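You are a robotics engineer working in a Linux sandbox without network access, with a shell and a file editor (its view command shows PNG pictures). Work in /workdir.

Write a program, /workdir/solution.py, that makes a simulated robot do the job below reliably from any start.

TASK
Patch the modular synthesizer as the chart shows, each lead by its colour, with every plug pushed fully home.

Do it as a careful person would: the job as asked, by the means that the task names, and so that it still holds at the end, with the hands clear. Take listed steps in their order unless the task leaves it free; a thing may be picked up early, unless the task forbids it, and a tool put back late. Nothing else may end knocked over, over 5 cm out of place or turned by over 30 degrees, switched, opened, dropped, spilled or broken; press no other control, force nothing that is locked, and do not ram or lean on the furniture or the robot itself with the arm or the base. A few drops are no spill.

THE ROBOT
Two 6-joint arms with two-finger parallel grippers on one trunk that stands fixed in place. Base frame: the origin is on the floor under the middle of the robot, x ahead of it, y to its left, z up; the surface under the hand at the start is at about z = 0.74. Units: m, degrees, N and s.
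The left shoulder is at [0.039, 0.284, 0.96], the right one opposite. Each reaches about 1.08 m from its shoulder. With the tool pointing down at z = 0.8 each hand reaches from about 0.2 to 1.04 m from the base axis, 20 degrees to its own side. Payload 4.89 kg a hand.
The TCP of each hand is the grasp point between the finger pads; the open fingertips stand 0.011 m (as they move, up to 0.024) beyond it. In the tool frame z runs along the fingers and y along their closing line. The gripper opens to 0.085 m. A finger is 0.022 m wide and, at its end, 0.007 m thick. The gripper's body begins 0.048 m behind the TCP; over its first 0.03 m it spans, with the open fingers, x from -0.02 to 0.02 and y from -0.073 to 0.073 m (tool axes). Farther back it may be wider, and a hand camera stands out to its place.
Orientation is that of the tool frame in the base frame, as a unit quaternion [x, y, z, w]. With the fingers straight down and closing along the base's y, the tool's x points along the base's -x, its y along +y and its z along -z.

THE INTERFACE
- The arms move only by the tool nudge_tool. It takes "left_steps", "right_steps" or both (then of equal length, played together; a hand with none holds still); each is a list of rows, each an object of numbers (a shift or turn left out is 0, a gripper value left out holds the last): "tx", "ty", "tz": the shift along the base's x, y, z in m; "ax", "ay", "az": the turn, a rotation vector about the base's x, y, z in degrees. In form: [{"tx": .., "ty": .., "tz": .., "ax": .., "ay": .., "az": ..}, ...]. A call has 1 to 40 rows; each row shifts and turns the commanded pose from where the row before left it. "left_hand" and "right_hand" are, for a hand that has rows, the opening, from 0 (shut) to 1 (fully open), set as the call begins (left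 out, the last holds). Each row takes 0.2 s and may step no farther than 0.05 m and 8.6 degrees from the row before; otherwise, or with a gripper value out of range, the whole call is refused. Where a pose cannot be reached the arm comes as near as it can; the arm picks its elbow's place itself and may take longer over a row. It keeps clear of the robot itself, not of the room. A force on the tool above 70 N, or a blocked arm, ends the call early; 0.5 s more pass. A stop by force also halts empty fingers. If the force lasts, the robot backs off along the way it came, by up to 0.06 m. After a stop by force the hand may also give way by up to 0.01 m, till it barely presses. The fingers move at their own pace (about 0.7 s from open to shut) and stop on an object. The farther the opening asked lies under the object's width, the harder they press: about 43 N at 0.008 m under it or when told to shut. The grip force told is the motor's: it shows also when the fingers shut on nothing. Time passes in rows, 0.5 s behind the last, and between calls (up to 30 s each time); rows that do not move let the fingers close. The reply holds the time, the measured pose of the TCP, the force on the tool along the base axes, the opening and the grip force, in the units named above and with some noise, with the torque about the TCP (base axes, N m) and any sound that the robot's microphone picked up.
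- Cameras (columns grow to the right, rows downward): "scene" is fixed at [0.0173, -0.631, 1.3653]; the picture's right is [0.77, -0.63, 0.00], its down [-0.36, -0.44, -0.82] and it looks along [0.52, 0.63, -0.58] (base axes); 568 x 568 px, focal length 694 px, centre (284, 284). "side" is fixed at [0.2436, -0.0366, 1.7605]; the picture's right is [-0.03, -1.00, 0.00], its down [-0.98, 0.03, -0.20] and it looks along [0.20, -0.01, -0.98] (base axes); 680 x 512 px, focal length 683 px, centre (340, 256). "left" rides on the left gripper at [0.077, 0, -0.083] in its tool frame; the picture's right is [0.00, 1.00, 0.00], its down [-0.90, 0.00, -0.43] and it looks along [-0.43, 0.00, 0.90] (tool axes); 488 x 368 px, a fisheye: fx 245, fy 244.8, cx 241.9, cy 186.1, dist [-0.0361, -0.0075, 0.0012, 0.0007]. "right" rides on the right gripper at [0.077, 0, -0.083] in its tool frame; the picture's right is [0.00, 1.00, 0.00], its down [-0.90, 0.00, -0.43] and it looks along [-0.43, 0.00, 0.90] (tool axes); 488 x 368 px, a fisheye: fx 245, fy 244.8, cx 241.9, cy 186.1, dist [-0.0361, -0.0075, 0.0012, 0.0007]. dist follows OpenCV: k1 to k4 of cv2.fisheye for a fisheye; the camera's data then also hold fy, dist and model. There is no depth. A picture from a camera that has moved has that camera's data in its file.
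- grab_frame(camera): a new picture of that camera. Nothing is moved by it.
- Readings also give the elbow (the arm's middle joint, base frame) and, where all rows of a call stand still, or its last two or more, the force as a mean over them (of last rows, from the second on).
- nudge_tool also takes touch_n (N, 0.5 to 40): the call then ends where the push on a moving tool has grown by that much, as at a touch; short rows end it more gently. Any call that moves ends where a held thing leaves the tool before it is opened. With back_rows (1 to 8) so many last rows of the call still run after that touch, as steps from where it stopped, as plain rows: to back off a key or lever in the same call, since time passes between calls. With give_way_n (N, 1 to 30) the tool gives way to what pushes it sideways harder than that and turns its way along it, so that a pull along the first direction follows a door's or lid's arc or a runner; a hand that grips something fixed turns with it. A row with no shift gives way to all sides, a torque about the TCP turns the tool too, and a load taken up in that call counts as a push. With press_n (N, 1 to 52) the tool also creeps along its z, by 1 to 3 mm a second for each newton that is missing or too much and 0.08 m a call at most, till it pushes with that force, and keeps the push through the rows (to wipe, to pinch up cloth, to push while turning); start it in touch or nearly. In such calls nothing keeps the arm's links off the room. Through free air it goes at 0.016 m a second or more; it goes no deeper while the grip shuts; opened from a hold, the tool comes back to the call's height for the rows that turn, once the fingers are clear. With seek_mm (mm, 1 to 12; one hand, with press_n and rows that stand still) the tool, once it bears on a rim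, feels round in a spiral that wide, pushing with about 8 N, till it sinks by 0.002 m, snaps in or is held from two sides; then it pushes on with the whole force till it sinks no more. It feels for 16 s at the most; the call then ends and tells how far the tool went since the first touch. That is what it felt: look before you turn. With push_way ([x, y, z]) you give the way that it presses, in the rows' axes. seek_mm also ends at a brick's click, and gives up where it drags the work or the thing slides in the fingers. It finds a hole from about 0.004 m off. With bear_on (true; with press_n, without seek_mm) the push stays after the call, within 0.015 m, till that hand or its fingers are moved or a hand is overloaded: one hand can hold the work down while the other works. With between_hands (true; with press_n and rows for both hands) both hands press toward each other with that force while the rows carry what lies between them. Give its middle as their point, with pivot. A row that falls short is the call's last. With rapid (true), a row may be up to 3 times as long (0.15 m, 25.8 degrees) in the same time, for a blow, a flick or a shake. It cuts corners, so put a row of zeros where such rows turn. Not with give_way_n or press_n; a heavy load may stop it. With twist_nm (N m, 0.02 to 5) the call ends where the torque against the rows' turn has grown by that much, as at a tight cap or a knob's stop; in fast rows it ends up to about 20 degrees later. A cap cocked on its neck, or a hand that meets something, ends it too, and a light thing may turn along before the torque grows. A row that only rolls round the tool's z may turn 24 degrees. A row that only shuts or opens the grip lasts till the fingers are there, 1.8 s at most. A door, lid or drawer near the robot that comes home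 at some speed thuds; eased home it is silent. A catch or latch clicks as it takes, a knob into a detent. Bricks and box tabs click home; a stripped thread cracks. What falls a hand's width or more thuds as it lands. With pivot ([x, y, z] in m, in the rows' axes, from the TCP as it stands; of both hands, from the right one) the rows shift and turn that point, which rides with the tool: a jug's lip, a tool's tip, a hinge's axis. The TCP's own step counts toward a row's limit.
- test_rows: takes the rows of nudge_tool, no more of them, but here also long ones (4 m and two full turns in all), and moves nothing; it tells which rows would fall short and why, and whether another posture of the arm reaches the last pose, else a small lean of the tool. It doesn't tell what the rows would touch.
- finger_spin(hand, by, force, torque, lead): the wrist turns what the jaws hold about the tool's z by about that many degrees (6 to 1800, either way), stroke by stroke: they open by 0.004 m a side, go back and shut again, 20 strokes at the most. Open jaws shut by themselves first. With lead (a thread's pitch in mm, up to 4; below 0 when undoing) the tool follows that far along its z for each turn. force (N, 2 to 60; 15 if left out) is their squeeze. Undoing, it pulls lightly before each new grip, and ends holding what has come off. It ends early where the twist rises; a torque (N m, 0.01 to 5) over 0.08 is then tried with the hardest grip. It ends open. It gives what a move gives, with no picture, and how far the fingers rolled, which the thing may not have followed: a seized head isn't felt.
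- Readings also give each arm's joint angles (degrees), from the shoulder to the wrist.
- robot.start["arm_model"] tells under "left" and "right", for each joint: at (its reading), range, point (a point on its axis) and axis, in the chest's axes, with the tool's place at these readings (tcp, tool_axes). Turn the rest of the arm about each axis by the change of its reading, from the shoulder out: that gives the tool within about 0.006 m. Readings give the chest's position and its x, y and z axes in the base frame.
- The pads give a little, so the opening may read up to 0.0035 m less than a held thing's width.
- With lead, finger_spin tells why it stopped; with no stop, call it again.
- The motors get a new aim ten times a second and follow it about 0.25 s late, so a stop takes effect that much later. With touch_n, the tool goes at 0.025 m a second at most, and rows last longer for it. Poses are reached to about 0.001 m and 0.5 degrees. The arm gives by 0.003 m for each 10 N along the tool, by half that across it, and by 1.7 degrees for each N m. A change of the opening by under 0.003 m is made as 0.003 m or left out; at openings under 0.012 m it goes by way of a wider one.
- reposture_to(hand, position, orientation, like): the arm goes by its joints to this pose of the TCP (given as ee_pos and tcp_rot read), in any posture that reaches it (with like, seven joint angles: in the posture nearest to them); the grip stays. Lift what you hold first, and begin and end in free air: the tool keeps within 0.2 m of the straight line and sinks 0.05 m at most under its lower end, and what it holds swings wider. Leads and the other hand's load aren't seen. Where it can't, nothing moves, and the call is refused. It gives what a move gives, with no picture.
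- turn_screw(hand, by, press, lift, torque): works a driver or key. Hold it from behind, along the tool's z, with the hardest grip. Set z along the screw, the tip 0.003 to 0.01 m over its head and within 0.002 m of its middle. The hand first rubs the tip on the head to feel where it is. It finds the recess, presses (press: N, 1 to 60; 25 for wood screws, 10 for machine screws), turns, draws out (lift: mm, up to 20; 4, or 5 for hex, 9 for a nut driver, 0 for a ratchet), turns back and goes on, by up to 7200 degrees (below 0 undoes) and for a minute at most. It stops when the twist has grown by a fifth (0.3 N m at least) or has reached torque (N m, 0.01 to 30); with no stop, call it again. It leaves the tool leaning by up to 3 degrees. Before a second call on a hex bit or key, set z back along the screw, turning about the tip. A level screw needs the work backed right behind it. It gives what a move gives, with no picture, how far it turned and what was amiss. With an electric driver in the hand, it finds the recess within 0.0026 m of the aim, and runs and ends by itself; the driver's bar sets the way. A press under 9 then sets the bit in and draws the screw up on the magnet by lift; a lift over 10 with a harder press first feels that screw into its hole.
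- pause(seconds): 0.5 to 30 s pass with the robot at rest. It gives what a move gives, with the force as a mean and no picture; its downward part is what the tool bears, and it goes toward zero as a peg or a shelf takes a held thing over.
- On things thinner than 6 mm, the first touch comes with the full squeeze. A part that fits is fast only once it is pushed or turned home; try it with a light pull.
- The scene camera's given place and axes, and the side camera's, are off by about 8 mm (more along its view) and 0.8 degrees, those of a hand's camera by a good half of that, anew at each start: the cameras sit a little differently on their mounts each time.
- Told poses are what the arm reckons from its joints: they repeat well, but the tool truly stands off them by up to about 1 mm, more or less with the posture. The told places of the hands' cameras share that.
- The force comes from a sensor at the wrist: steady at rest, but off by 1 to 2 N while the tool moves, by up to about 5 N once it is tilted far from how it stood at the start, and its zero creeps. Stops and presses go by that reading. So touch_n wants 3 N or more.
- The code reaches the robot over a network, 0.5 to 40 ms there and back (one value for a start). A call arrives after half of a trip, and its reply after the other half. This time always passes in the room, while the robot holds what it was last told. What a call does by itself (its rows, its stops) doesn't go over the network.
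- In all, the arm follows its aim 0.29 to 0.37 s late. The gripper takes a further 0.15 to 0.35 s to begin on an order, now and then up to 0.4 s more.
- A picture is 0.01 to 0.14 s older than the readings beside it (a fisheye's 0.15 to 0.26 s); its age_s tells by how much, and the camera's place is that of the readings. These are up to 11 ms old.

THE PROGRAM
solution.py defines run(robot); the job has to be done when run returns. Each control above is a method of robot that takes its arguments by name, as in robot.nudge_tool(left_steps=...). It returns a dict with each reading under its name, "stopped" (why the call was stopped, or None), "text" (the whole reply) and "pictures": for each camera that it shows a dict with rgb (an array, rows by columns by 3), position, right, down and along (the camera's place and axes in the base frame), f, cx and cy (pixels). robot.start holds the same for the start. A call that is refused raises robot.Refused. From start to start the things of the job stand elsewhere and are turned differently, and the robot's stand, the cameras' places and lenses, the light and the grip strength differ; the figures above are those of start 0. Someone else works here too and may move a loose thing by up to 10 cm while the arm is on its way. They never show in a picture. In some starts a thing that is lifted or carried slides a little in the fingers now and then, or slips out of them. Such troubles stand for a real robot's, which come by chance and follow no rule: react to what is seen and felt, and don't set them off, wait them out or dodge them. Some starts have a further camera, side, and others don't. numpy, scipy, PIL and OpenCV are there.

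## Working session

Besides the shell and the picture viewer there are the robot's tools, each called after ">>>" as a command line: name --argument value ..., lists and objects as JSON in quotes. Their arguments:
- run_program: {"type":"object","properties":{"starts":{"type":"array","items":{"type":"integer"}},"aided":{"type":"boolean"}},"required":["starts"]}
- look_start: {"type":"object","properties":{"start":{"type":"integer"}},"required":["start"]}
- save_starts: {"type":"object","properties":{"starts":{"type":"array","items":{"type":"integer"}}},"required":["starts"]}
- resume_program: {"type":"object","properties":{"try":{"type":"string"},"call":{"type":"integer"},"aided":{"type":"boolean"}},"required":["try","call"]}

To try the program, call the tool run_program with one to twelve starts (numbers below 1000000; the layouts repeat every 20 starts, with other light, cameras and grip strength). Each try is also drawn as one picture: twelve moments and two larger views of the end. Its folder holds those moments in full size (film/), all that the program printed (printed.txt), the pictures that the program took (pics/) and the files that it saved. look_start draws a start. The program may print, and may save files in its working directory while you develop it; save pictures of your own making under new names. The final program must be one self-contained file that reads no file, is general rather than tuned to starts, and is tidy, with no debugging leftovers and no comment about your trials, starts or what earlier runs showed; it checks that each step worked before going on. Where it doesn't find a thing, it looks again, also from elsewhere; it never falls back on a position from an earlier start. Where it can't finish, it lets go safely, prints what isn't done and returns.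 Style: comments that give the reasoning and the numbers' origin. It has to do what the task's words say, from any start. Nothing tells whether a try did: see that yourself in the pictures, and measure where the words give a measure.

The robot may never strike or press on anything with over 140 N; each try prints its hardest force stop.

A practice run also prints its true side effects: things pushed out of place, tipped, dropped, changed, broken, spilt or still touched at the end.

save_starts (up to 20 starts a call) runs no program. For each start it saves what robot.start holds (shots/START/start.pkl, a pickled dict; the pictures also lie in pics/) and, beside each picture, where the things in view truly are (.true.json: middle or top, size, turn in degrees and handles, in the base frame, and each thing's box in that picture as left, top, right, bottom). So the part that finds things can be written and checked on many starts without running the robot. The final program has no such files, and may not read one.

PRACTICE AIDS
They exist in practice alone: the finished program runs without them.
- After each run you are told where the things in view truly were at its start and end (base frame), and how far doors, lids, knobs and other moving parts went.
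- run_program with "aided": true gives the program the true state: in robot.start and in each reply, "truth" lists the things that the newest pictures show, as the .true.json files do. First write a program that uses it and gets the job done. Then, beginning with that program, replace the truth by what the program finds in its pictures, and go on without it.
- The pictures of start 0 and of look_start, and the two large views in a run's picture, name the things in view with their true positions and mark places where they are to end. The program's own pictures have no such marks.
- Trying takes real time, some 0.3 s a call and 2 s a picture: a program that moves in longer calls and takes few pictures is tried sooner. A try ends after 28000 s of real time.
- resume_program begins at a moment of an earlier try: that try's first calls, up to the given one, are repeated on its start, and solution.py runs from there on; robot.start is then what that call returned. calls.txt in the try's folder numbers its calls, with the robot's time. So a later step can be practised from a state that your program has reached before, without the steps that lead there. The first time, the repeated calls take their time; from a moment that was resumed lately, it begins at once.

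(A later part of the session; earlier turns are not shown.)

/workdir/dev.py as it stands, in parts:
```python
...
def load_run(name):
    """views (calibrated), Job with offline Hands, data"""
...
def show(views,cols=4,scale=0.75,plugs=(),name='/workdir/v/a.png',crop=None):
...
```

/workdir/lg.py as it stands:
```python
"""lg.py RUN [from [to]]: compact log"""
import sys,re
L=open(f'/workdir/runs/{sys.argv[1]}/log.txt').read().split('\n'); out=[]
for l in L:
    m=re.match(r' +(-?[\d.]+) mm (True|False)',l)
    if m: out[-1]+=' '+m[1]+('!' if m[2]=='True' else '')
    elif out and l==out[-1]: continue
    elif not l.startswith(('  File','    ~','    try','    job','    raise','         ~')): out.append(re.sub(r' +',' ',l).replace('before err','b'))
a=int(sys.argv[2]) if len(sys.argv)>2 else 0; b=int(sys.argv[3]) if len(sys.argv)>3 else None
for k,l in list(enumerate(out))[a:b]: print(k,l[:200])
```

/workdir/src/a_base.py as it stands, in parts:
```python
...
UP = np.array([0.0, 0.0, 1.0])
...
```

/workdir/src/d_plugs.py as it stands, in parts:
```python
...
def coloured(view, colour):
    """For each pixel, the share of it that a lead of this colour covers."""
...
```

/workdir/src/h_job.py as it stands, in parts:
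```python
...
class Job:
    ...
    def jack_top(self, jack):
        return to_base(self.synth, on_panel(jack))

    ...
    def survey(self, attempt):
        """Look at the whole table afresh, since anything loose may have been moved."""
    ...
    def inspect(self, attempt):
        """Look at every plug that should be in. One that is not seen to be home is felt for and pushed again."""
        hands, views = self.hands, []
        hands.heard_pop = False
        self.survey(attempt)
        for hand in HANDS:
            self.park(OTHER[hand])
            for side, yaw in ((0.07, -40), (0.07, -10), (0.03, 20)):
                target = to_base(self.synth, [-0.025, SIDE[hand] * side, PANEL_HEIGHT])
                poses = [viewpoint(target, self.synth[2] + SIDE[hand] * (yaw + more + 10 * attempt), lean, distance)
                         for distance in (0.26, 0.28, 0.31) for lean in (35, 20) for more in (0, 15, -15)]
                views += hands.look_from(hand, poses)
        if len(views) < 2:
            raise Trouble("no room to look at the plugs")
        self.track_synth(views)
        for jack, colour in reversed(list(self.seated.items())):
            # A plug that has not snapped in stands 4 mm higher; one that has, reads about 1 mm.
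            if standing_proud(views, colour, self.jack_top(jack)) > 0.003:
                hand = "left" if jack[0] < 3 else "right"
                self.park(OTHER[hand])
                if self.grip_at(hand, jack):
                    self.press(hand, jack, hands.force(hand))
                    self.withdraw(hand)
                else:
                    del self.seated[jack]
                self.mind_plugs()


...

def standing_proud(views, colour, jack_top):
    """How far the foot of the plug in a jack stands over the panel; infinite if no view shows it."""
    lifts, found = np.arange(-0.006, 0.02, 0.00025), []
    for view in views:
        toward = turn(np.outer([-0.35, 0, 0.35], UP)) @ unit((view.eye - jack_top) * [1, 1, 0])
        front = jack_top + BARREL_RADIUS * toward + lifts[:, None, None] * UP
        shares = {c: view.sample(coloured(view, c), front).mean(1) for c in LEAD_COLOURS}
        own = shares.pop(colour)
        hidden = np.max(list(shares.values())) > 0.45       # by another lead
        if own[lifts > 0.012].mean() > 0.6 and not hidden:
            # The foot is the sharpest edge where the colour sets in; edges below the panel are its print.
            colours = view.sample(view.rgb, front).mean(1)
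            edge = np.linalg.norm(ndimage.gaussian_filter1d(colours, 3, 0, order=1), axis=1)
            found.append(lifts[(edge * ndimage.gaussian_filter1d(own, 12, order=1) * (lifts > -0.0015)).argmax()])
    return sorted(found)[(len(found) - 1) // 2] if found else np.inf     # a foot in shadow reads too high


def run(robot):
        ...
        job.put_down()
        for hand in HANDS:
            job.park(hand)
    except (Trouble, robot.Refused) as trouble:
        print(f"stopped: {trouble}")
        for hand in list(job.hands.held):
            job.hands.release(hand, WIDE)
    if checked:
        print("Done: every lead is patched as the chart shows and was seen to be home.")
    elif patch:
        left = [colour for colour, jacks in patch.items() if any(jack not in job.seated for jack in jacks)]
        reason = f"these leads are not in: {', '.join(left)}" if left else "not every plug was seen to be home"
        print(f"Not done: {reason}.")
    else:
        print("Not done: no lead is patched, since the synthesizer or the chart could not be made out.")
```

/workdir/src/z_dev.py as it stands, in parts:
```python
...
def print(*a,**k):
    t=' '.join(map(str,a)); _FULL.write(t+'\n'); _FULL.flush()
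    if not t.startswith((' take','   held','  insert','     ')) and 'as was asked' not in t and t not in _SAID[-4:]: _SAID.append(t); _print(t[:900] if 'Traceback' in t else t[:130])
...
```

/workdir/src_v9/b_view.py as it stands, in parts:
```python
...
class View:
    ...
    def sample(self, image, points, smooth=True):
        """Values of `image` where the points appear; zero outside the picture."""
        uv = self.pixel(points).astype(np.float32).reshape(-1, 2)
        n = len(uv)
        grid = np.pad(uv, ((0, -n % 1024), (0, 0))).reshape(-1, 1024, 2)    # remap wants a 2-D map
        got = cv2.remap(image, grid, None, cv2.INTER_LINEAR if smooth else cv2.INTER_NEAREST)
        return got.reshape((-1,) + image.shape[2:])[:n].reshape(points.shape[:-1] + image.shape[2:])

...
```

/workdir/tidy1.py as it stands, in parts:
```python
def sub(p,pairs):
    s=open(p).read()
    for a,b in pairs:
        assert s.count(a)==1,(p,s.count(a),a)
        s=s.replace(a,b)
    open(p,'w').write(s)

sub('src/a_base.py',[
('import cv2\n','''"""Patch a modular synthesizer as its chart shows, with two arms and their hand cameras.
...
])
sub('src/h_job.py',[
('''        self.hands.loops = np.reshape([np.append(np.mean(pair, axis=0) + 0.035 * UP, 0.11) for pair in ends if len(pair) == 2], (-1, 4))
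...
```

>>> run_program --starts '[2010,2031,2052,2073,2094,2115,2136,2157,2178,2199]'

```text
start 2010: the program ran to its end; ended at 1283 s after 788 calls; force stops 0; side effects: none; picture: runs/044_start2010/film.png
truly, at the start (base frame, m): yellow lead middle [0.564, 0.173, 0.743]; yellow plug middle [0.468, 0.14, 0.746], turned -60.0 degrees; yellow plug middle [0.488, 0.106, 0.746], turned -60.0 degrees; green lead middle [0.533, -0.36, 0.743]; green plug middle [0.431, -0.359, 0.746], turned -79.0 degrees; green plug middle [0.439, -0.398, 0.746], turned -79.0 degrees; red lead middle [0.47, 0.166, 0.743]; red plug middle [0.391, 0.174, 0.746], turned -116.0 degrees; red plug middle [0.374, 0.138, 0.746], turned -116.0 degrees; blue lead middle [0.419, -0.269, 0.743]; blue plug middle [0.316, -0.264, 0.746], turned -63.0 degrees; blue plug middle [0.334, -0.3, 0.746], turned -63.0 degrees; orange lead middle [0.431, -0.143, 0.743]; orange plug middle [0.388, -0.051, 0.746], turned -144.0 degrees; orange plug middle [0.356, -0.075, 0.746], turned -144.0 degrees; patch chart middle [0.776, 0.041, 0.873], turned -101.0 degrees
truly, at the end (base frame, m): yellow lead middle [0.544, -0.005, 0.863]; yellow plug middle [0.493, 0.007, 0.802], turned -112.0 degrees; yellow plug middle [0.492, -0.049, 0.803], turned 12.0 degrees; green lead middle [0.555, -0.062, 0.873]; green plug middle [0.49, -0.105, 0.803], turned -69.0 degrees; green plug middle [0.534, 0.006, 0.803], turned 154.0 degrees; red lead middle [0.58, -0.111, 0.829]; red plug middle [0.528, -0.162, 0.803], turned 148.0 degrees; red plug middle [0.532, -0.05, 0.802], turned -117.0 degrees; blue lead middle [0.582, -0.16, 0.853]; blue plug middle [0.526, -0.218, 0.803],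 turned -67.0 degrees; blue plug middle [0.53, -0.106, 0.803], turned 66.0 degrees; orange lead middle [0.527, -0.184, 0.868]; orange plug middle [0.488, -0.161, 0.802], turned 45.0 degrees; orange plug middle [0.486, -0.217, 0.803], turned -90.0 degrees; orange block middle [0.415, -0.56, 0.785], turned -96.0 degrees
   CAUGHT c513 [ 0.37 -0.09  0.78] [-0.5  0.2  0.5]
   ASIDE [0.01 0.24 0.03] [ 1.83 -0.28  1.41]
Done: every lead is patched as the chart shows and was seen to be home.
seated 10 pecks 10 takes 10
calls 788 cpu 131

start 2031: the program ran to its end; ended at 1488 s after 886 calls; force stops 0; side effects: none; picture: runs/044_start2031/film.png
truly, at the start (base frame, m): yellow lead middle [0.506, 0.355, 0.748]; yellow plug middle [0.415, 0.311, 0.746], turned -52.0 degrees; yellow plug middle [0.439, 0.28, 0.746], turned -52.0 degrees; green lead middle [0.621, -0.219, 0.743]; green plug middle [0.53, -0.174, 0.746], turned -105.0 degrees; green plug middle [0.52, -0.213, 0.746], turned -105.0 degrees; red lead middle [0.599, 0.355, 0.743]; red plug middle [0.522, 0.421, 0.746], turned -119.0 degrees; red plug middle [0.502, 0.387, 0.746], turned -119.0 degrees; blue lead middle [0.445, -0.04, 0.745]; blue plug middle [0.348, -0.07, 0.746], turned -62.0 degrees; blue plug middle [0.365, -0.104, 0.746], turned -60.0 degrees; orange lead middle [0.464, 0.05, 0.744]; orange plug middle [0.43, 0.145, 0.746], turned -149.0 degrees; orange plug middle [0.395, 0.125, 0.746], turned -147.0 degrees; cleaner bottle middle [0.56, 0.52, 0.789], turned -75.0 degrees
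truly, at the end (base frame, m): yellow lead middle [0.585, 0.198, 0.822]; yellow plug middle [0.534, 0.228, 0.803], turned 174.0 degrees; yellow plug middle [0.537, 0.172, 0.802], turned 5.0 degrees; green lead middle [0.513, 0.18, 0.815]; green plug middle [0.539, 0.116, 0.803], turned 13.0 degrees; green plug middle [0.574, 0.23, 0.803], turned 152.0 degrees; red lead middle [0.624, 0.114, 0.816]; red plug middle [0.577, 0.174, 0.803], turned -164.0 degrees; red plug middle [0.582, 0.062, 0.802], turned -6.0 degrees; blue lead middle [0.635, 0.06, 0.83]; blue plug middle [0.579, 0.118, 0.803], turned -160.0 degrees; blue plug middle [0.584, 0.006, 0.802], turned -76.0 degrees; orange lead middle [0.549, 0.028, 0.895]; orange plug middle [0.544, 0.004, 0.803], turned 15.0 degrees; orange plug middle [0.542, 0.06, 0.803], turned -110.0 degrees; oil bottle middle [0.48, 0.52, 0.783], turned -75.0 degrees
Done: every lead is patched as the chart shows and was seen to be home.
seated 10 pecks 12 takes 13
calls 886 cpu 168

start 2052: the program ran to its end; ended at 1278 s after 799 calls; force stops 0; side effects: none; picture: runs/044_start2052/film.png
truly, at the start (base frame, m): yellow lead middle [0.474, 0.192, 0.743]; yellow plug middle [0.379, 0.154, 0.746], turned -57.0 degrees; yellow plug middle [0.402, 0.121, 0.746], turned -57.0 degrees; green lead middle [0.489, -0.38, 0.743]; green plug middle [0.407, -0.323, 0.746], turned -119.0 degrees; green plug middle [0.387, -0.358, 0.746], turned -119.0 degrees; red lead middle [0.546, 0.223, 0.744]; red plug middle [0.471, 0.292, 0.746], turned -120.0 degrees; red plug middle [0.45, 0.258, 0.746], turned -121.0 degrees; blue lead middle [0.469, -0.256, 0.743]; blue plug middle [0.375, -0.217, 0.746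], turned -101.0 degrees; blue plug middle [0.368, -0.256, 0.746], turned -101.0 degrees; orange lead middle [0.355, -0.164, 0.743]; orange plug middle [0.357, -0.074, 0.746], turned -174.0 degrees; orange plug middle [0.318, -0.078, 0.746], turned -174.0 degrees; orange block middle [0.575, -0.51, 0.785], turned -80.0 degrees
truly, at the end (base frame, m): yellow lead middle [0.539, 0.042, 0.823]; yellow plug middle [0.488, 0.055, 0.802], turned -104.0 degrees; yellow plug middle [0.489, -0.001, 0.803], turned 31.0 degrees; green lead middle [0.471, 0.009, 0.843]; green plug middle [0.49, -0.057, 0.803], turned 4.0 degrees; green plug middle [0.527, 0.056, 0.803], turned -169.0 degrees; red lead middle [0.585, -0.058, 0.851]; red plug middle [0.531, -0.112, 0.803], turned 46.0 degrees; red plug middle [0.529, 0.0, 0.803], turned -119.0 degrees; blue lead middle [0.585, -0.119, 0.846]; blue plug middle [0.53, -0.056, 0.803], turned 172.0 degrees; blue plug middle [0.532, -0.168, 0.803], turned -71.0 degrees; orange lead middle [0.5, -0.121, 0.886]; orange plug middle [0.492, -0.169, 0.803], turned -71.0 degrees; orange plug middle [0.491, -0.113, 0.803], turned 168.0 degrees; orange block middle [0.415, -0.51, 0.785], turned -96.0 degrees
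   ONTOP v45 orange over [ 0.366 -0.215  0.746]
Done: every lead is patched as the chart shows and was seen to be home.
seated 10 pecks 10 takes 11
calls 799 cpu 137

start 2073: the program ran to its end; ended at 1425 s after 861 calls; force stops 0; side effects: none; picture: runs/044_start2073/film.png
truly, at the start (base frame, m): yellow lead middle [0.407, 0.327, 0.743]; yellow plug middle [0.309, 0.356, 0.746], turned -95.0 degrees; yellow plug middle [0.306, 0.316, 0.746], turned -95.0 degrees; green lead middle [0.501, -0.225, 0.743]; green plug middle [0.417, -0.167, 0.746], turned -113.0 degrees; green plug middle [0.401, -0.204, 0.746], turned -113.0 degrees; red lead middle [0.513, 0.417, 0.743]; red plug middle [0.412, 0.407, 0.746], turned -73.0 degrees; red plug middle [0.424, 0.368, 0.746], turned -73.0 degrees; blue lead middle [0.43, -0.071, 0.743]; blue plug middle [0.347, -0.013, 0.746], turned -114.0 degrees; blue plug middle [0.331, -0.049, 0.746], turned -114.0 degrees; orange lead middle [0.282, 0.07, 0.743]; orange plug middle [0.334, 0.157, 0.746], turned 160.0 degrees; orange plug middle [0.296, 0.17, 0.746], turned 160.0 degrees; polish bottle middle [0.545, 0.525, 0.795], turned -75.0 degrees
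truly, at the end (base frame, m): yellow lead middle [0.49, 0.187, 0.888]; yellow plug middle [0.462, 0.16, 0.802], turned 51.0 degrees; yellow plug middle [0.455, 0.216, 0.802], turned -92.0 degrees; green lead middle [0.508, 0.163, 0.889]; green plug middle [0.468, 0.104, 0.803], turned -65.0 degrees; green plug middle [0.495, 0.22, 0.803], turned 178.0 degrees; red lead middle [0.558, 0.121, 0.823]; red plug middle [0.501, 0.165, 0.803], turned -99.0 degrees; red plug middle [0.515, 0.054, 0.803], turned 11.0 degrees; blue lead middle [0.567, 0.051, 0.827]; blue plug middle [0.508, 0.109, 0.803], turned 173.0 degrees; blue plug middle [0.522, -0.002, 0.803], turned -79.0 degrees; orange lead middle [0.536, 0.029, 0.838]; orange plug middle [0.475, 0.049, 0.803], turned -99.0 degrees; orange plug middle [0.482, -0.007, 0.803], turned -36.0 degrees; oil bottle middle [0.38, 0.52, 0.783], turned -75.0 degrees
Done: every lead is patched as the chart shows and was seen to be home.
seated 10 pecks 15 takes 10
calls 861 cpu 164

start 2094: the program ran to its end; ended at 1274 s after 780 calls; force stops 0; side effects: none; picture: runs/044_start2094/film.png
truly, at the start (base frame, m): yellow lead middle [0.484, 0.158, 0.743]; yellow plug middle [0.383, 0.159, 0.746], turned -79.0 degrees; yellow plug middle [0.39, 0.12, 0.746], turned -79.0 degrees; green lead middle [0.585, -0.277, 0.743]; green plug middle [0.489, -0.3, 0.746], turned -63.0 degrees; green plug middle [0.5, -0.339, 0.746], turned -63.0 degrees; red lead middle [0.47, 0.247, 0.743]; red plug middle [0.373, 0.279, 0.746], turned -97.0 degrees; red plug middle [0.368, 0.239, 0.746], turned -97.0 degrees; blue lead middle [0.65, -0.2, 0.743]; blue plug middle [0.545, -0.207, 0.746], turned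 -77.0 degrees; blue plug middle [0.562, -0.242, 0.746], turned -78.0 degrees; orange lead middle [0.408, -0.041, 0.743]; orange plug middle [0.386, 0.059, 0.746], turned -156.0 degrees; orange plug middle [0.349, 0.042, 0.746], turned -156.0 degrees; teal block middle [0.545, -0.43, 0.77], turned -102.0 degrees
truly, at the end (base frame, m): yellow lead middle [0.597, 0.073, 0.83]; yellow plug middle [0.542, 0.088, 0.802], turned -108.0 degrees; yellow plug middle [0.544, 0.032, 0.802], turned 27.0 degrees; green lead middle [0.538, 0.048, 0.858]; green plug middle [0.547, -0.024, 0.803], turned -76.0 degrees; green plug middle [0.582, 0.09, 0.803], turned 147.0 degrees; red lead middle [0.641, -0.022, 0.854]; red plug middle [0.589, -0.078, 0.803], turned 49.0 degrees; red plug middle [0.584, 0.034, 0.803], turned -107.0 degrees; blue lead middle [0.644, -0.083, 0.85]; blue plug middle [0.587, -0.022, 0.803], turned -172.0 degrees; blue plug middle [0.592, -0.134, 0.803], turned -87.0 degrees; orange lead middle [0.564, -0.116, 0.895]; orange plug middle [0.552, -0.136, 0.802], turned 17.0 degrees; orange plug middle [0.549, -0.08, 0.802], turned -119.0 degrees; orange block middle [0.465, -0.51, 0.785], turned -96.0 degrees
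Done: every lead is patched as the chart shows and was seen to be home.
seated 10 pecks 11 takes 10
calls 780 cpu 135

start 2115: the program ran to its end; ended at 1215 s after 768 calls; force stops 0; side effects: none; picture: runs/044_start2115/film.png
truly, at the start (base frame, m): yellow lead middle [0.662, 0.37, 0.743]; yellow plug middle [0.56, 0.367, 0.746], turned -77.0 degrees; yellow plug middle [0.569, 0.328, 0.746], turned -77.0 degrees; green lead middle [0.58, -0.163, 0.743]; green plug middle [0.478, -0.174, 0.746], turned -73.0 degrees; green plug middle [0.49, -0.212, 0.746], turned -73.0 degrees; red lead middle [0.669, 0.436, 0.743]; red plug middle [0.569, 0.453, 0.746], turned -88.0 degrees; red plug middle [0.57, 0.413, 0.746], turned -88.0 degrees; blue lead middle [0.49, -0.092, 0.743]; blue plug middle [0.416, -0.021, 0.746], turned -122.0 degrees; blue plug middle [0.395, -0.055, 0.746], turned -122.0 degrees; orange lead middle [0.472, 0.11, 0.743]; orange plug middle [0.52, 0.2, 0.746], turned 163.0 degrees; orange plug middle [0.482, 0.212, 0.746], turned 163.0 degrees; teal block middle [0.595, -0.28, 0.77], turned -102.0 degrees
truly, at the end (base frame, m): yellow lead middle [0.653, 0.232, 0.868]; yellow plug middle [0.603, 0.246, 0.802], turned -110.0 degrees; yellow plug middle [0.603, 0.19, 0.802], turned 1.0 degrees; green lead middle [0.66, 0.18, 0.88]; green plug middle [0.603, 0.134, 0.803], turned -72.0 degrees; green plug middle [0.643, 0.246, 0.803], turned 134.0 degrees; red lead middle [0.672, 0.13, 0.887]; red plug middle [0.643, 0.078, 0.803], turned 47.0 degrees; red plug middle [0.643, 0.19, 0.803], turned -113.0 degrees; blue lead middle [0.67, 0.082, 0.886]; blue plug middle [0.643, 0.022, 0.803], turned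 -74.0 degrees; blue plug middle [0.643, 0.134, 0.803], turned 114.0 degrees; orange lead middle [0.656, 0.033, 0.852]; orange plug middle [0.603, 0.078, 0.803], turned -120.0 degrees; orange plug middle [0.603, 0.022, 0.802], turned -36.0 degrees; oil bottle middle [0.53, 0.52, 0.783], turned -75.0 degrees
Done: every lead is patched as the chart shows and was seen to be home.
seated 10 pecks 10 takes 10
calls 768 cpu 133

start 2136: the program ran to its end; ended at 1210 s after 759 calls; force stops 0; side effects: none; picture: runs/044_start2136/film.png
truly, at the start (base frame, m): yellow lead middle [0.465, 0.201, 0.743]; yellow plug middle [0.371, 0.239, 0.746], turned -101.0 degrees; yellow plug middle [0.364, 0.2, 0.746], turned -101.0 degrees; green lead middle [0.41, -0.191, 0.745]; green plug middle [0.314, -0.226, 0.746], turned -59.0 degrees; green plug middle [0.332, -0.256, 0.746], turned -59.0 degrees; red lead middle [0.52, 0.279, 0.743]; red plug middle [0.431, 0.328, 0.746], turned -107.0 degrees; red plug middle [0.419, 0.29, 0.746], turned -107.0 degrees; blue lead middle [0.42, -0.159, 0.745]; blue plug middle [0.336, -0.098, 0.746], turned -115.0 degrees; blue plug middle [0.321, -0.139, 0.746], turned -111.0 degrees; orange lead middle [0.313, 0.009, 0.743]; orange plug middle [0.38, 0.086, 0.746], turned 150.0 degrees; orange plug middle [0.345, 0.106, 0.746], turned 150.0 degrees; polish bottle middle [0.595, 0.425, 0.795], turned -75.0 degrees
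truly, at the end (base frame, m): yellow lead middle [0.539, 0.11, 0.841]; yellow plug middle [0.48, 0.125, 0.803], turned -106.0 degrees; yellow plug middle [0.485, 0.069, 0.803], turned 1.0 degrees; green lead middle [0.558, 0.058, 0.835]; green plug middle [0.52, 0.128, 0.803], turned -150.0 degrees; green plug middle [0.489, 0.013, 0.803], turned -74.0 degrees; red lead middle [0.516, 0.021, 0.834]; red plug middle [0.533, -0.039, 0.802], turned 55.0 degrees; red plug middle [0.524, 0.072, 0.803], turned -109.0 degrees; blue lead middle [0.583, -0.044, 0.822]; blue plug middle [0.529, 0.017, 0.803], turned 161.0 degrees; blue plug middle [0.538, -0.095, 0.803], turned -61.0 degrees; orange lead middle [0.554, -0.065, 0.839]; orange plug middle [0.494, -0.042, 0.803], turned -107.0 degrees; orange plug middle [0.498, -0.098, 0.803], turned -37.0 degrees; orange block middle [0.415, -0.46, 0.785], turned -96.0 degrees
Done: every lead is patched as the chart shows and was seen to be home.
seated 10 pecks 10 takes 10
calls 759 cpu 132

start 2157: the program ran to its end; ended at 1505 s after 965 calls; force stops 0; side effects: none; picture: runs/044_start2157/film.png
truly, at the start (base frame, m): yellow lead middle [0.389, 0.091, 0.76]; yellow plug middle [0.352, 0.184, 0.746], turned -128.0 degrees; yellow plug middle [0.327, 0.152, 0.746], turned -127.0 degrees; green lead middle [0.505, -0.27, 0.743]; green plug middle [0.407, -0.24, 0.746], turned -96.0 degrees; green plug middle [0.403, -0.28, 0.746], turned -96.0 degrees; red lead middle [0.448, 0.264, 0.743]; red plug middle [0.376, 0.336, 0.746], turned -124.0 degrees; red plug middle [0.354, 0.303, 0.746], turned -124.0 degrees; blue lead middle [0.37, -0.181, 0.743]; blue plug middle [0.269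, -0.174, 0.746], turned -82.0 degrees; blue plug middle [0.274, -0.214, 0.746], turned -82.0 degrees; orange lead middle [0.293, -0.113, 0.743]; orange plug middle [0.283, -0.022, 0.746], turned -174.0 degrees; orange plug middle [0.243, -0.026, 0.746], turned -174.0 degrees; polish bottle middle [0.545, 0.425, 0.795], turned -75.0 degrees
truly, at the end (base frame, m): yellow lead middle [0.457, 0.069, 0.826]; yellow plug middle [0.434, 0.069, 0.802], turned -139.0 degrees; yellow plug middle [0.438, 0.125, 0.802], turned -78.0 degrees; green lead middle [0.437, 0.086, 0.849]; green plug middle [0.429, 0.013, 0.803], turned -74.0 degrees; green plug middle [0.478, 0.121, 0.803], turned 146.0 degrees; red lead middle [0.46, 0.009, 0.868]; red plug middle [0.464, -0.046, 0.803], turned 44.0 degrees; red plug middle [0.474, 0.065, 0.803], turned -123.0 degrees; blue lead middle [0.478, -0.05, 0.894]; blue plug middle [0.459, -0.102, 0.803], turned 45.0 degrees; blue plug middle [0.469, 0.01, 0.803], turned -113.0 degrees; orange lead middle [0.458, -0.061, 0.878]; orange plug middle [0.419, -0.099, 0.803], turned -78.0 degrees; orange plug middle [0.424, -0.043, 0.803], turned -163.0 degrees; orange block middle [0.365, -0.46, 0.785], turned -96.0 degrees
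   PROUD red inf v130
no free way to a plug in the panel
   PROUD red inf v142
   PROUD red inf v154
   PROUD red inf v166
   PROUD red inf v178
no free way to a plug in the panel
   PROUD red inf v190
Not done: not every plug was seen to be home.
seated 10 pecks 10 takes 10
calls 965 cpu 172

start 2178: the program ran to its end; ended at 1444 s after 895 calls; force stops 0; side effects: none; picture: runs/044_start2178/film.png
truly, at the start (base frame, m): yellow lead middle [0.387, 0.234, 0.743]; yellow plug middle [0.291, 0.269, 0.746], turned -99.0 degrees; yellow plug middle [0.285, 0.23, 0.746], turned -99.0 degrees; green lead middle [0.432, -0.276, 0.743]; green plug middle [0.341, -0.235, 0.746], turned -107.0 degrees; green plug middle [0.329, -0.273, 0.746], turned -107.0 degrees; red lead middle [0.365, 0.382, 0.743]; red plug middle [0.263, 0.371, 0.746], turned -73.0 degrees; red plug middle [0.275, 0.333, 0.746], turned -73.0 degrees; blue lead middle [0.454, -0.189, 0.743]; blue plug middle [0.37, -0.132, 0.746], turned -113.0 degrees; blue plug middle [0.354, -0.169, 0.746], turned -113.0 degrees; orange lead middle [0.332, -0.069, 0.743]; orange plug middle [0.312, 0.032, 0.746], turned -143.0 degrees; orange plug middle [0.28, 0.008, 0.746], turned -143.0 degrees; patch chart middle [0.714, 0.042, 0.873], turned -110.0 degrees
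truly, at the end (base frame, m): yellow lead middle [0.422, 0.122, 0.887]; yellow plug middle [0.411, 0.184, 0.803], turned -173.0 degrees; yellow plug middle [0.403, 0.128, 0.802], turned -47.0 degrees; green lead middle [0.389, 0.145, 0.837]; green plug middle [0.395, 0.072, 0.803], turned -11.0 degrees; green plug middle [0.45, 0.178, 0.802], turned -135.0 degrees; red lead middle [0.488, 0.056, 0.852]; red plug middle [0.427, 0.012, 0.803], turned 55.0 degrees; red plug middle [0.443, 0.122, 0.802], turned -107.0 degrees; blue lead middle [0.479, 0.013, 0.849]; blue plug middle [0.435, 0.067, 0.803], turned -172.0 degrees; blue plug middle [0.419, -0.044, 0.803], turned -5.0 degrees; orange lead middle [0.345, -0.004, 0.822]; orange plug middle [0.379, -0.038, 0.803], turned -15.0 degrees; orange plug middle [0.387, 0.017, 0.803], turned -146.0 degrees; oil bottle middle [0.38, 0.47, 0.783], turned -75.0 degrees
   NOCORD v128 yellow [ 0.35 -0.54  0.76]
   CAUGHT c758 [0.31 0.27 0.79] [-0.5  0.3  0.3]
   ASIDE [0.03 0.18 0.09] [2.37 1.19 3.13]
Done: every lead is patched as the chart shows and was seen to be home.
seated 10 pecks 11 takes 13
calls 895 cpu 153

start 2199: the program ran to its end; ended at 1362 s after 834 calls; force stops 0; side effects: none; picture: runs/044_start2199/film.png
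truly, at the start (base frame, m): yellow lead middle [0.544, 0.183, 0.743]; yellow plug middle [0.463, 0.244, 0.746], turned -116.0 degrees; yellow plug middle [0.445, 0.208, 0.746], turned -115.0 degrees; green lead middle [0.347, -0.274, 0.743]; green plug middle [0.255, -0.23, 0.746], turned -104.0 degrees; green plug middle [0.245, -0.269, 0.746], turned -104.0 degrees; red lead middle [0.351, 0.367, 0.743]; red plug middle [0.253, 0.332, 0.746], turned -51.0 degrees; red plug middle [0.279, 0.301, 0.746], turned -51.0 degrees; blue lead middle [0.451, -0.222, 0.743]; blue plug middle [0.355, -0.186, 0.746], turned -99.0 degrees; blue plug middle [0.349, -0.225, 0.746], turned -99.0 degrees; orange lead middle [0.328, 0.048, 0.743]; orange plug middle [0.349, 0.148, 0.746], turned 179.0 degrees; orange plug middle [0.309, 0.148, 0.746], turned 179.0 degrees; polish bottle middle [0.545, 0.425, 0.795], turned -75.0 degrees
truly, at the end (base frame, m): yellow lead middle [0.459, 0.077, 0.876]; yellow plug middle [0.425, 0.13, 0.803], turned -104.0 degrees; yellow plug middle [0.424, 0.074, 0.803], turned -80.0 degrees; green lead middle [0.472, 0.068, 0.887]; green plug middle [0.422, 0.018, 0.803], turned -74.0 degrees; green plug middle [0.465, 0.129, 0.803], turned 138.0 degrees; red lead middle [0.42, 0.022, 0.817]; red plug middle [0.46, -0.039, 0.803], turned 66.0 degrees; red plug middle [0.463, 0.073, 0.802], turned -169.0 degrees; blue lead middle [0.48, -0.037, 0.891]; blue plug middle [0.459, -0.095, 0.803], turned -82.0 degrees; blue plug middle [0.462, 0.017, 0.803], turned 136.0 degrees; orange lead middle [0.417, -0.07, 0.896]; orange plug middle [0.419, -0.094, 0.803], turned 28.0 degrees; orange plug middle [0.42, -0.038, 0.803], turned -117.0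 degrees; orange block middle [0.365, -0.46, 0.785], turned -96.0 degrees
   CAUGHT c682 [0.48 0.24 0.79] [ 0.8 -0.4 -0.3]
   ASIDE [0.   0.12 0.06] [ 0.   -3.66 -0.73]
Done: every lead is patched as the chart shows and was seen to be home.
seated 10 pecks 11 takes 11
calls 834 cpu 149
```

```bash
cd /workdir && python3 lg.py 044_start2157 30 70 | cut -c1-110; cat > t12.py <<'EOF'
from dev import *
vs,job=load_run('044_start2157')
print(job.synth)
for j in ((1,'rear'),(3,'rear')): print(j,standing_proud(vs[130:136],'red',job.jack_top(j)))
show(vs[130:136]+vs[142:148],cols=6,scale=1.6,crop=(job.jack_top((2,'rear'))+[0,0,0.01],150))
EOF
python3 t12.py
```

```text
30  held v99 l [13.4 0.5 30.2] slant 47 lat -0 s 1.05 
31  insert c559 left (3, 'front') yaw -25 14.4!
32  take c611 v112 yellow left [0.319 0.158 0.746] 0.99 cost -0.35 slant 53 skew 20
33  up c637 [0.34 0.14 1.16] [-0.4 0.2 -0.1]
34  take c649 v115 yellow right [ 0.375 -0.041 0.935] 0.98 cost -1.06 slant 53 skew 0
35  held v116 l [ 9.8 0.3 34. ] slant 54 lat -0 s 1.21 
36  held v116 r [13.1 0.1 28. ] slant 54 lat -0 s 1.34 
37  insert c662 left (0, 'front') yaw -10 13.2!
38  held v120 r [13.4 0.1 28.4] slant 53 lat 0 s 1.11 
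39  insert c689 right (1, 'front') yaw 15 13.7!
40  proud yellow -0.000249999999999995
41  proud yellow 0.001000000000000006
42  proud orange 0.0012500000000000063
43  proud orange 0.0005000000000000056
44  proud green 0.0012500000000000063
45  proud green 0.0012500000000000063
46  proud blue 0.001000000000000006
47  proud blue 0.0012500000000000063
48  proud red 0.001000000000000006
49  proud red inf
50  PROUD red inf v130
51 no free way to a plug in the panel
52  proud yellow 0.0002500000000000054
53  proud yellow 0.0005000000000000056
54  proud orange 0.0012500000000000063
55  proud orange 0.0007500000000000059
56  proud green 0.0012500000000000063
57  proud green 0.0012500000000000063
58  proud blue 0.001000000000000006
59  proud blue 0.0012500000000000063
60  proud red 0.001000000000000006
61  proud red inf
62  PROUD red inf v142
63 no free way to a plug in the panel
64  proud yellow 5.204170427930421e-18
65  proud yellow 0.0005000000000000056
66  proud orange 0.0015000000000000065
67  proud orange 0.001000000000000006
68  proud green 0.0012500000000000063
69  proud green 0.0012500000000000063
[ 0.4731  0.0093 -5.0492]
(1, 'rear') inf
(3, 'rear') 0.0007500000000000059
```

View /workdir/v/a.png

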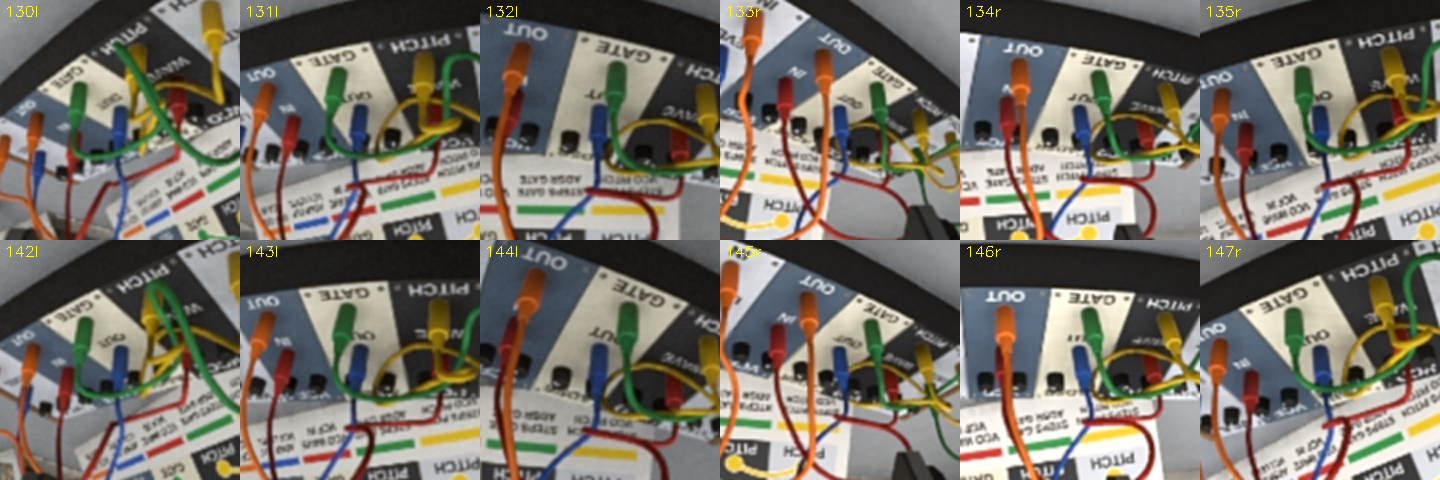

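```bash
cd /workdir && cat > t12.py <<'EOF'
from dev import *
def standing(views, colour, jack_top):
    axis = jack_top + np.linspace(0.008, 0.032, 13)[:, None] * UP
    return np.sort([view.sample(coloured(view, colour), axis).mean() for view in views])[::-1]
PATCH={'red': [(1, 'rear'), (3, 'rear')], 'orange': [(3, 'front'), (4, 'front')], 'yellow': [(0, 'front'), (1, 'front')], 'green': [(0, 'rear'), (2, 'front')], 'blue': [(2, 'rear'), (4, 'rear')]}
A=[];B=[];P=[]
for r in sorted(glob.glob('runs/04[34]_*')+glob.glob('runs/03[67]_*')):
    vs,job=load_run(r[5:]); views=vs[-6:]
    if not all(np.linalg.norm(v.eye-job.jack_top((2,'rear')))<0.4 for v in views): views=[v for v in views if np.linalg.norm(v.eye-job.jack_top((2,'rear')))<0.4]
    for c,js in PATCH.items():
        for j in js:
            s=standing(views,c,job.jack_top(j)); A.append(s[:3]); p=standing_proud(views,c,job.jack_top(j)); P.append(p)
            if s[2]<0.7 or p>0.002: print(r,c,j,s.round(2),p)
            for o in PATCH:
                if o!=c: B.append(standing(views,o,job.jack_top(j))[:3])
print(np.percentile(A,[0,1,5,50],axis=0)); print(np.percentile(B,[100,99,95],axis=0)); print(len(P),np.percentile(np.minimum(P,1),[50,90,99]))
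EOF
python3 t12.py
```

```text
runs/036_start15 orange (3, 'front') [1.   1.   0.99 0.99 0.48 0.36] 0.002000000000000007
runs/037_start16 blue (2, 'rear') [0.97 0.67 0.52 0.45 0.38 0.24] 0.0012500000000000063
runs/037_start19 yellow (1, 'front') [0.99 0.98 0.98 0.98 0.98 0.82] 0.002000000000000007
runs/037_start24 orange (3, 'front') [1.   1.   0.99 0.98 0.98 0.94] 0.002000000000000007
runs/037_start24 blue (2, 'rear') [0.99 0.98 0.97 0.97 0.95 0.52] 0.002000000000000007
runs/043_start726 red (1, 'rear') [0.98 0.98 0.98 0.97 0.55 0.44] 0.0025000000000000074
runs/044_start2136 blue (2, 'rear') [0.9  0.82 0.69 0.4  0.02 0.  ] 0.0015000000000000065
runs/044_start2157 red (1, 'rear') [0.76 0.76 0.72 0.63 0.4  0.  ] inf
runs/044_start2157 green (0, 'rear') [0.97 0.87 0.68 0.65 0.5  0.03] 0.0007500000000000059
runs/044_start2199 green (2, 'front') [0.96 0.96 0.95 0.93 0.93 0.71] 0.0025000000000000074
runs/044_start2199 blue (2, 'rear') [0.97 0.97 0.95 0.94 0.79 0.51] 0.002000000000000007
runs/044_start2199 blue (4, 'rear') [0.99 0.98 0.98 0.98 0.84 0.  ] 0.002000000000000007
[[0.7646 0.6729 0.5186]
 [0.9434 0.8384 0.7091]
 [0.9687 0.9509 0.9038]
 [0.9913 0.9836 0.977 ]]
[[0.9973 0.3281 0.1788]
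 [0.6834 0.165  0.0853]
 [0.2759 0.079  0.    ]]
260 [0.001  0.0015 0.0022]
```

```bash
cd /workdir && cat > tidy2.py <<'EOF'
exec(open('tidy1.py').read().split("sub('src/a_base.py'")[0])
sub('src/h_job.py',[
('''        hands.heard_pop = False
        self.survey(attempt)
''','''        popped, hands.heard_pop = hands.heard_pop, False
        self.survey(attempt)
'''),
('''            # A plug that has not snapped in stands 4 mm higher; one that has, reads about 1 mm.
            if standing_proud(views, colour, self.jack_top(jack)) > 0.003:
''','''            proud = standing_proud(views, colour, self.jack_top(jack))
            # Cords may hide a plug's foot. It snapped in, so it is home if it stands there and none was heard to pop.
            if proud == np.inf and not popped and stands_in(views, colour, self.jack_top(jack)):
                continue
            # A plug that has not snapped in stands 4 mm higher; one that has, reads about 1 mm.
            if proud > 0.003:
'''),
('''def standing_proud(''','''def stands_in(views, colour, jack_top):
    """Whether two views show the colour on most of the upright line that a plug in this jack takes up."""
    axis = jack_top + np.linspace(0.008, 0.032, 13)[:, None] * UP
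    return sum(view.sample(coloured(view, colour), axis).mean() > 0.5 for view in views) >= 2


def standing_proud('''),
('"Done: every lead is patched as the chart shows and was seen to be home."','"Done: every lead is patched as the chart shows, and every plug is home."'),
])
EOF
python3 tidy2.py && ./build.sh dev
```

```text
1983 solution.py
```

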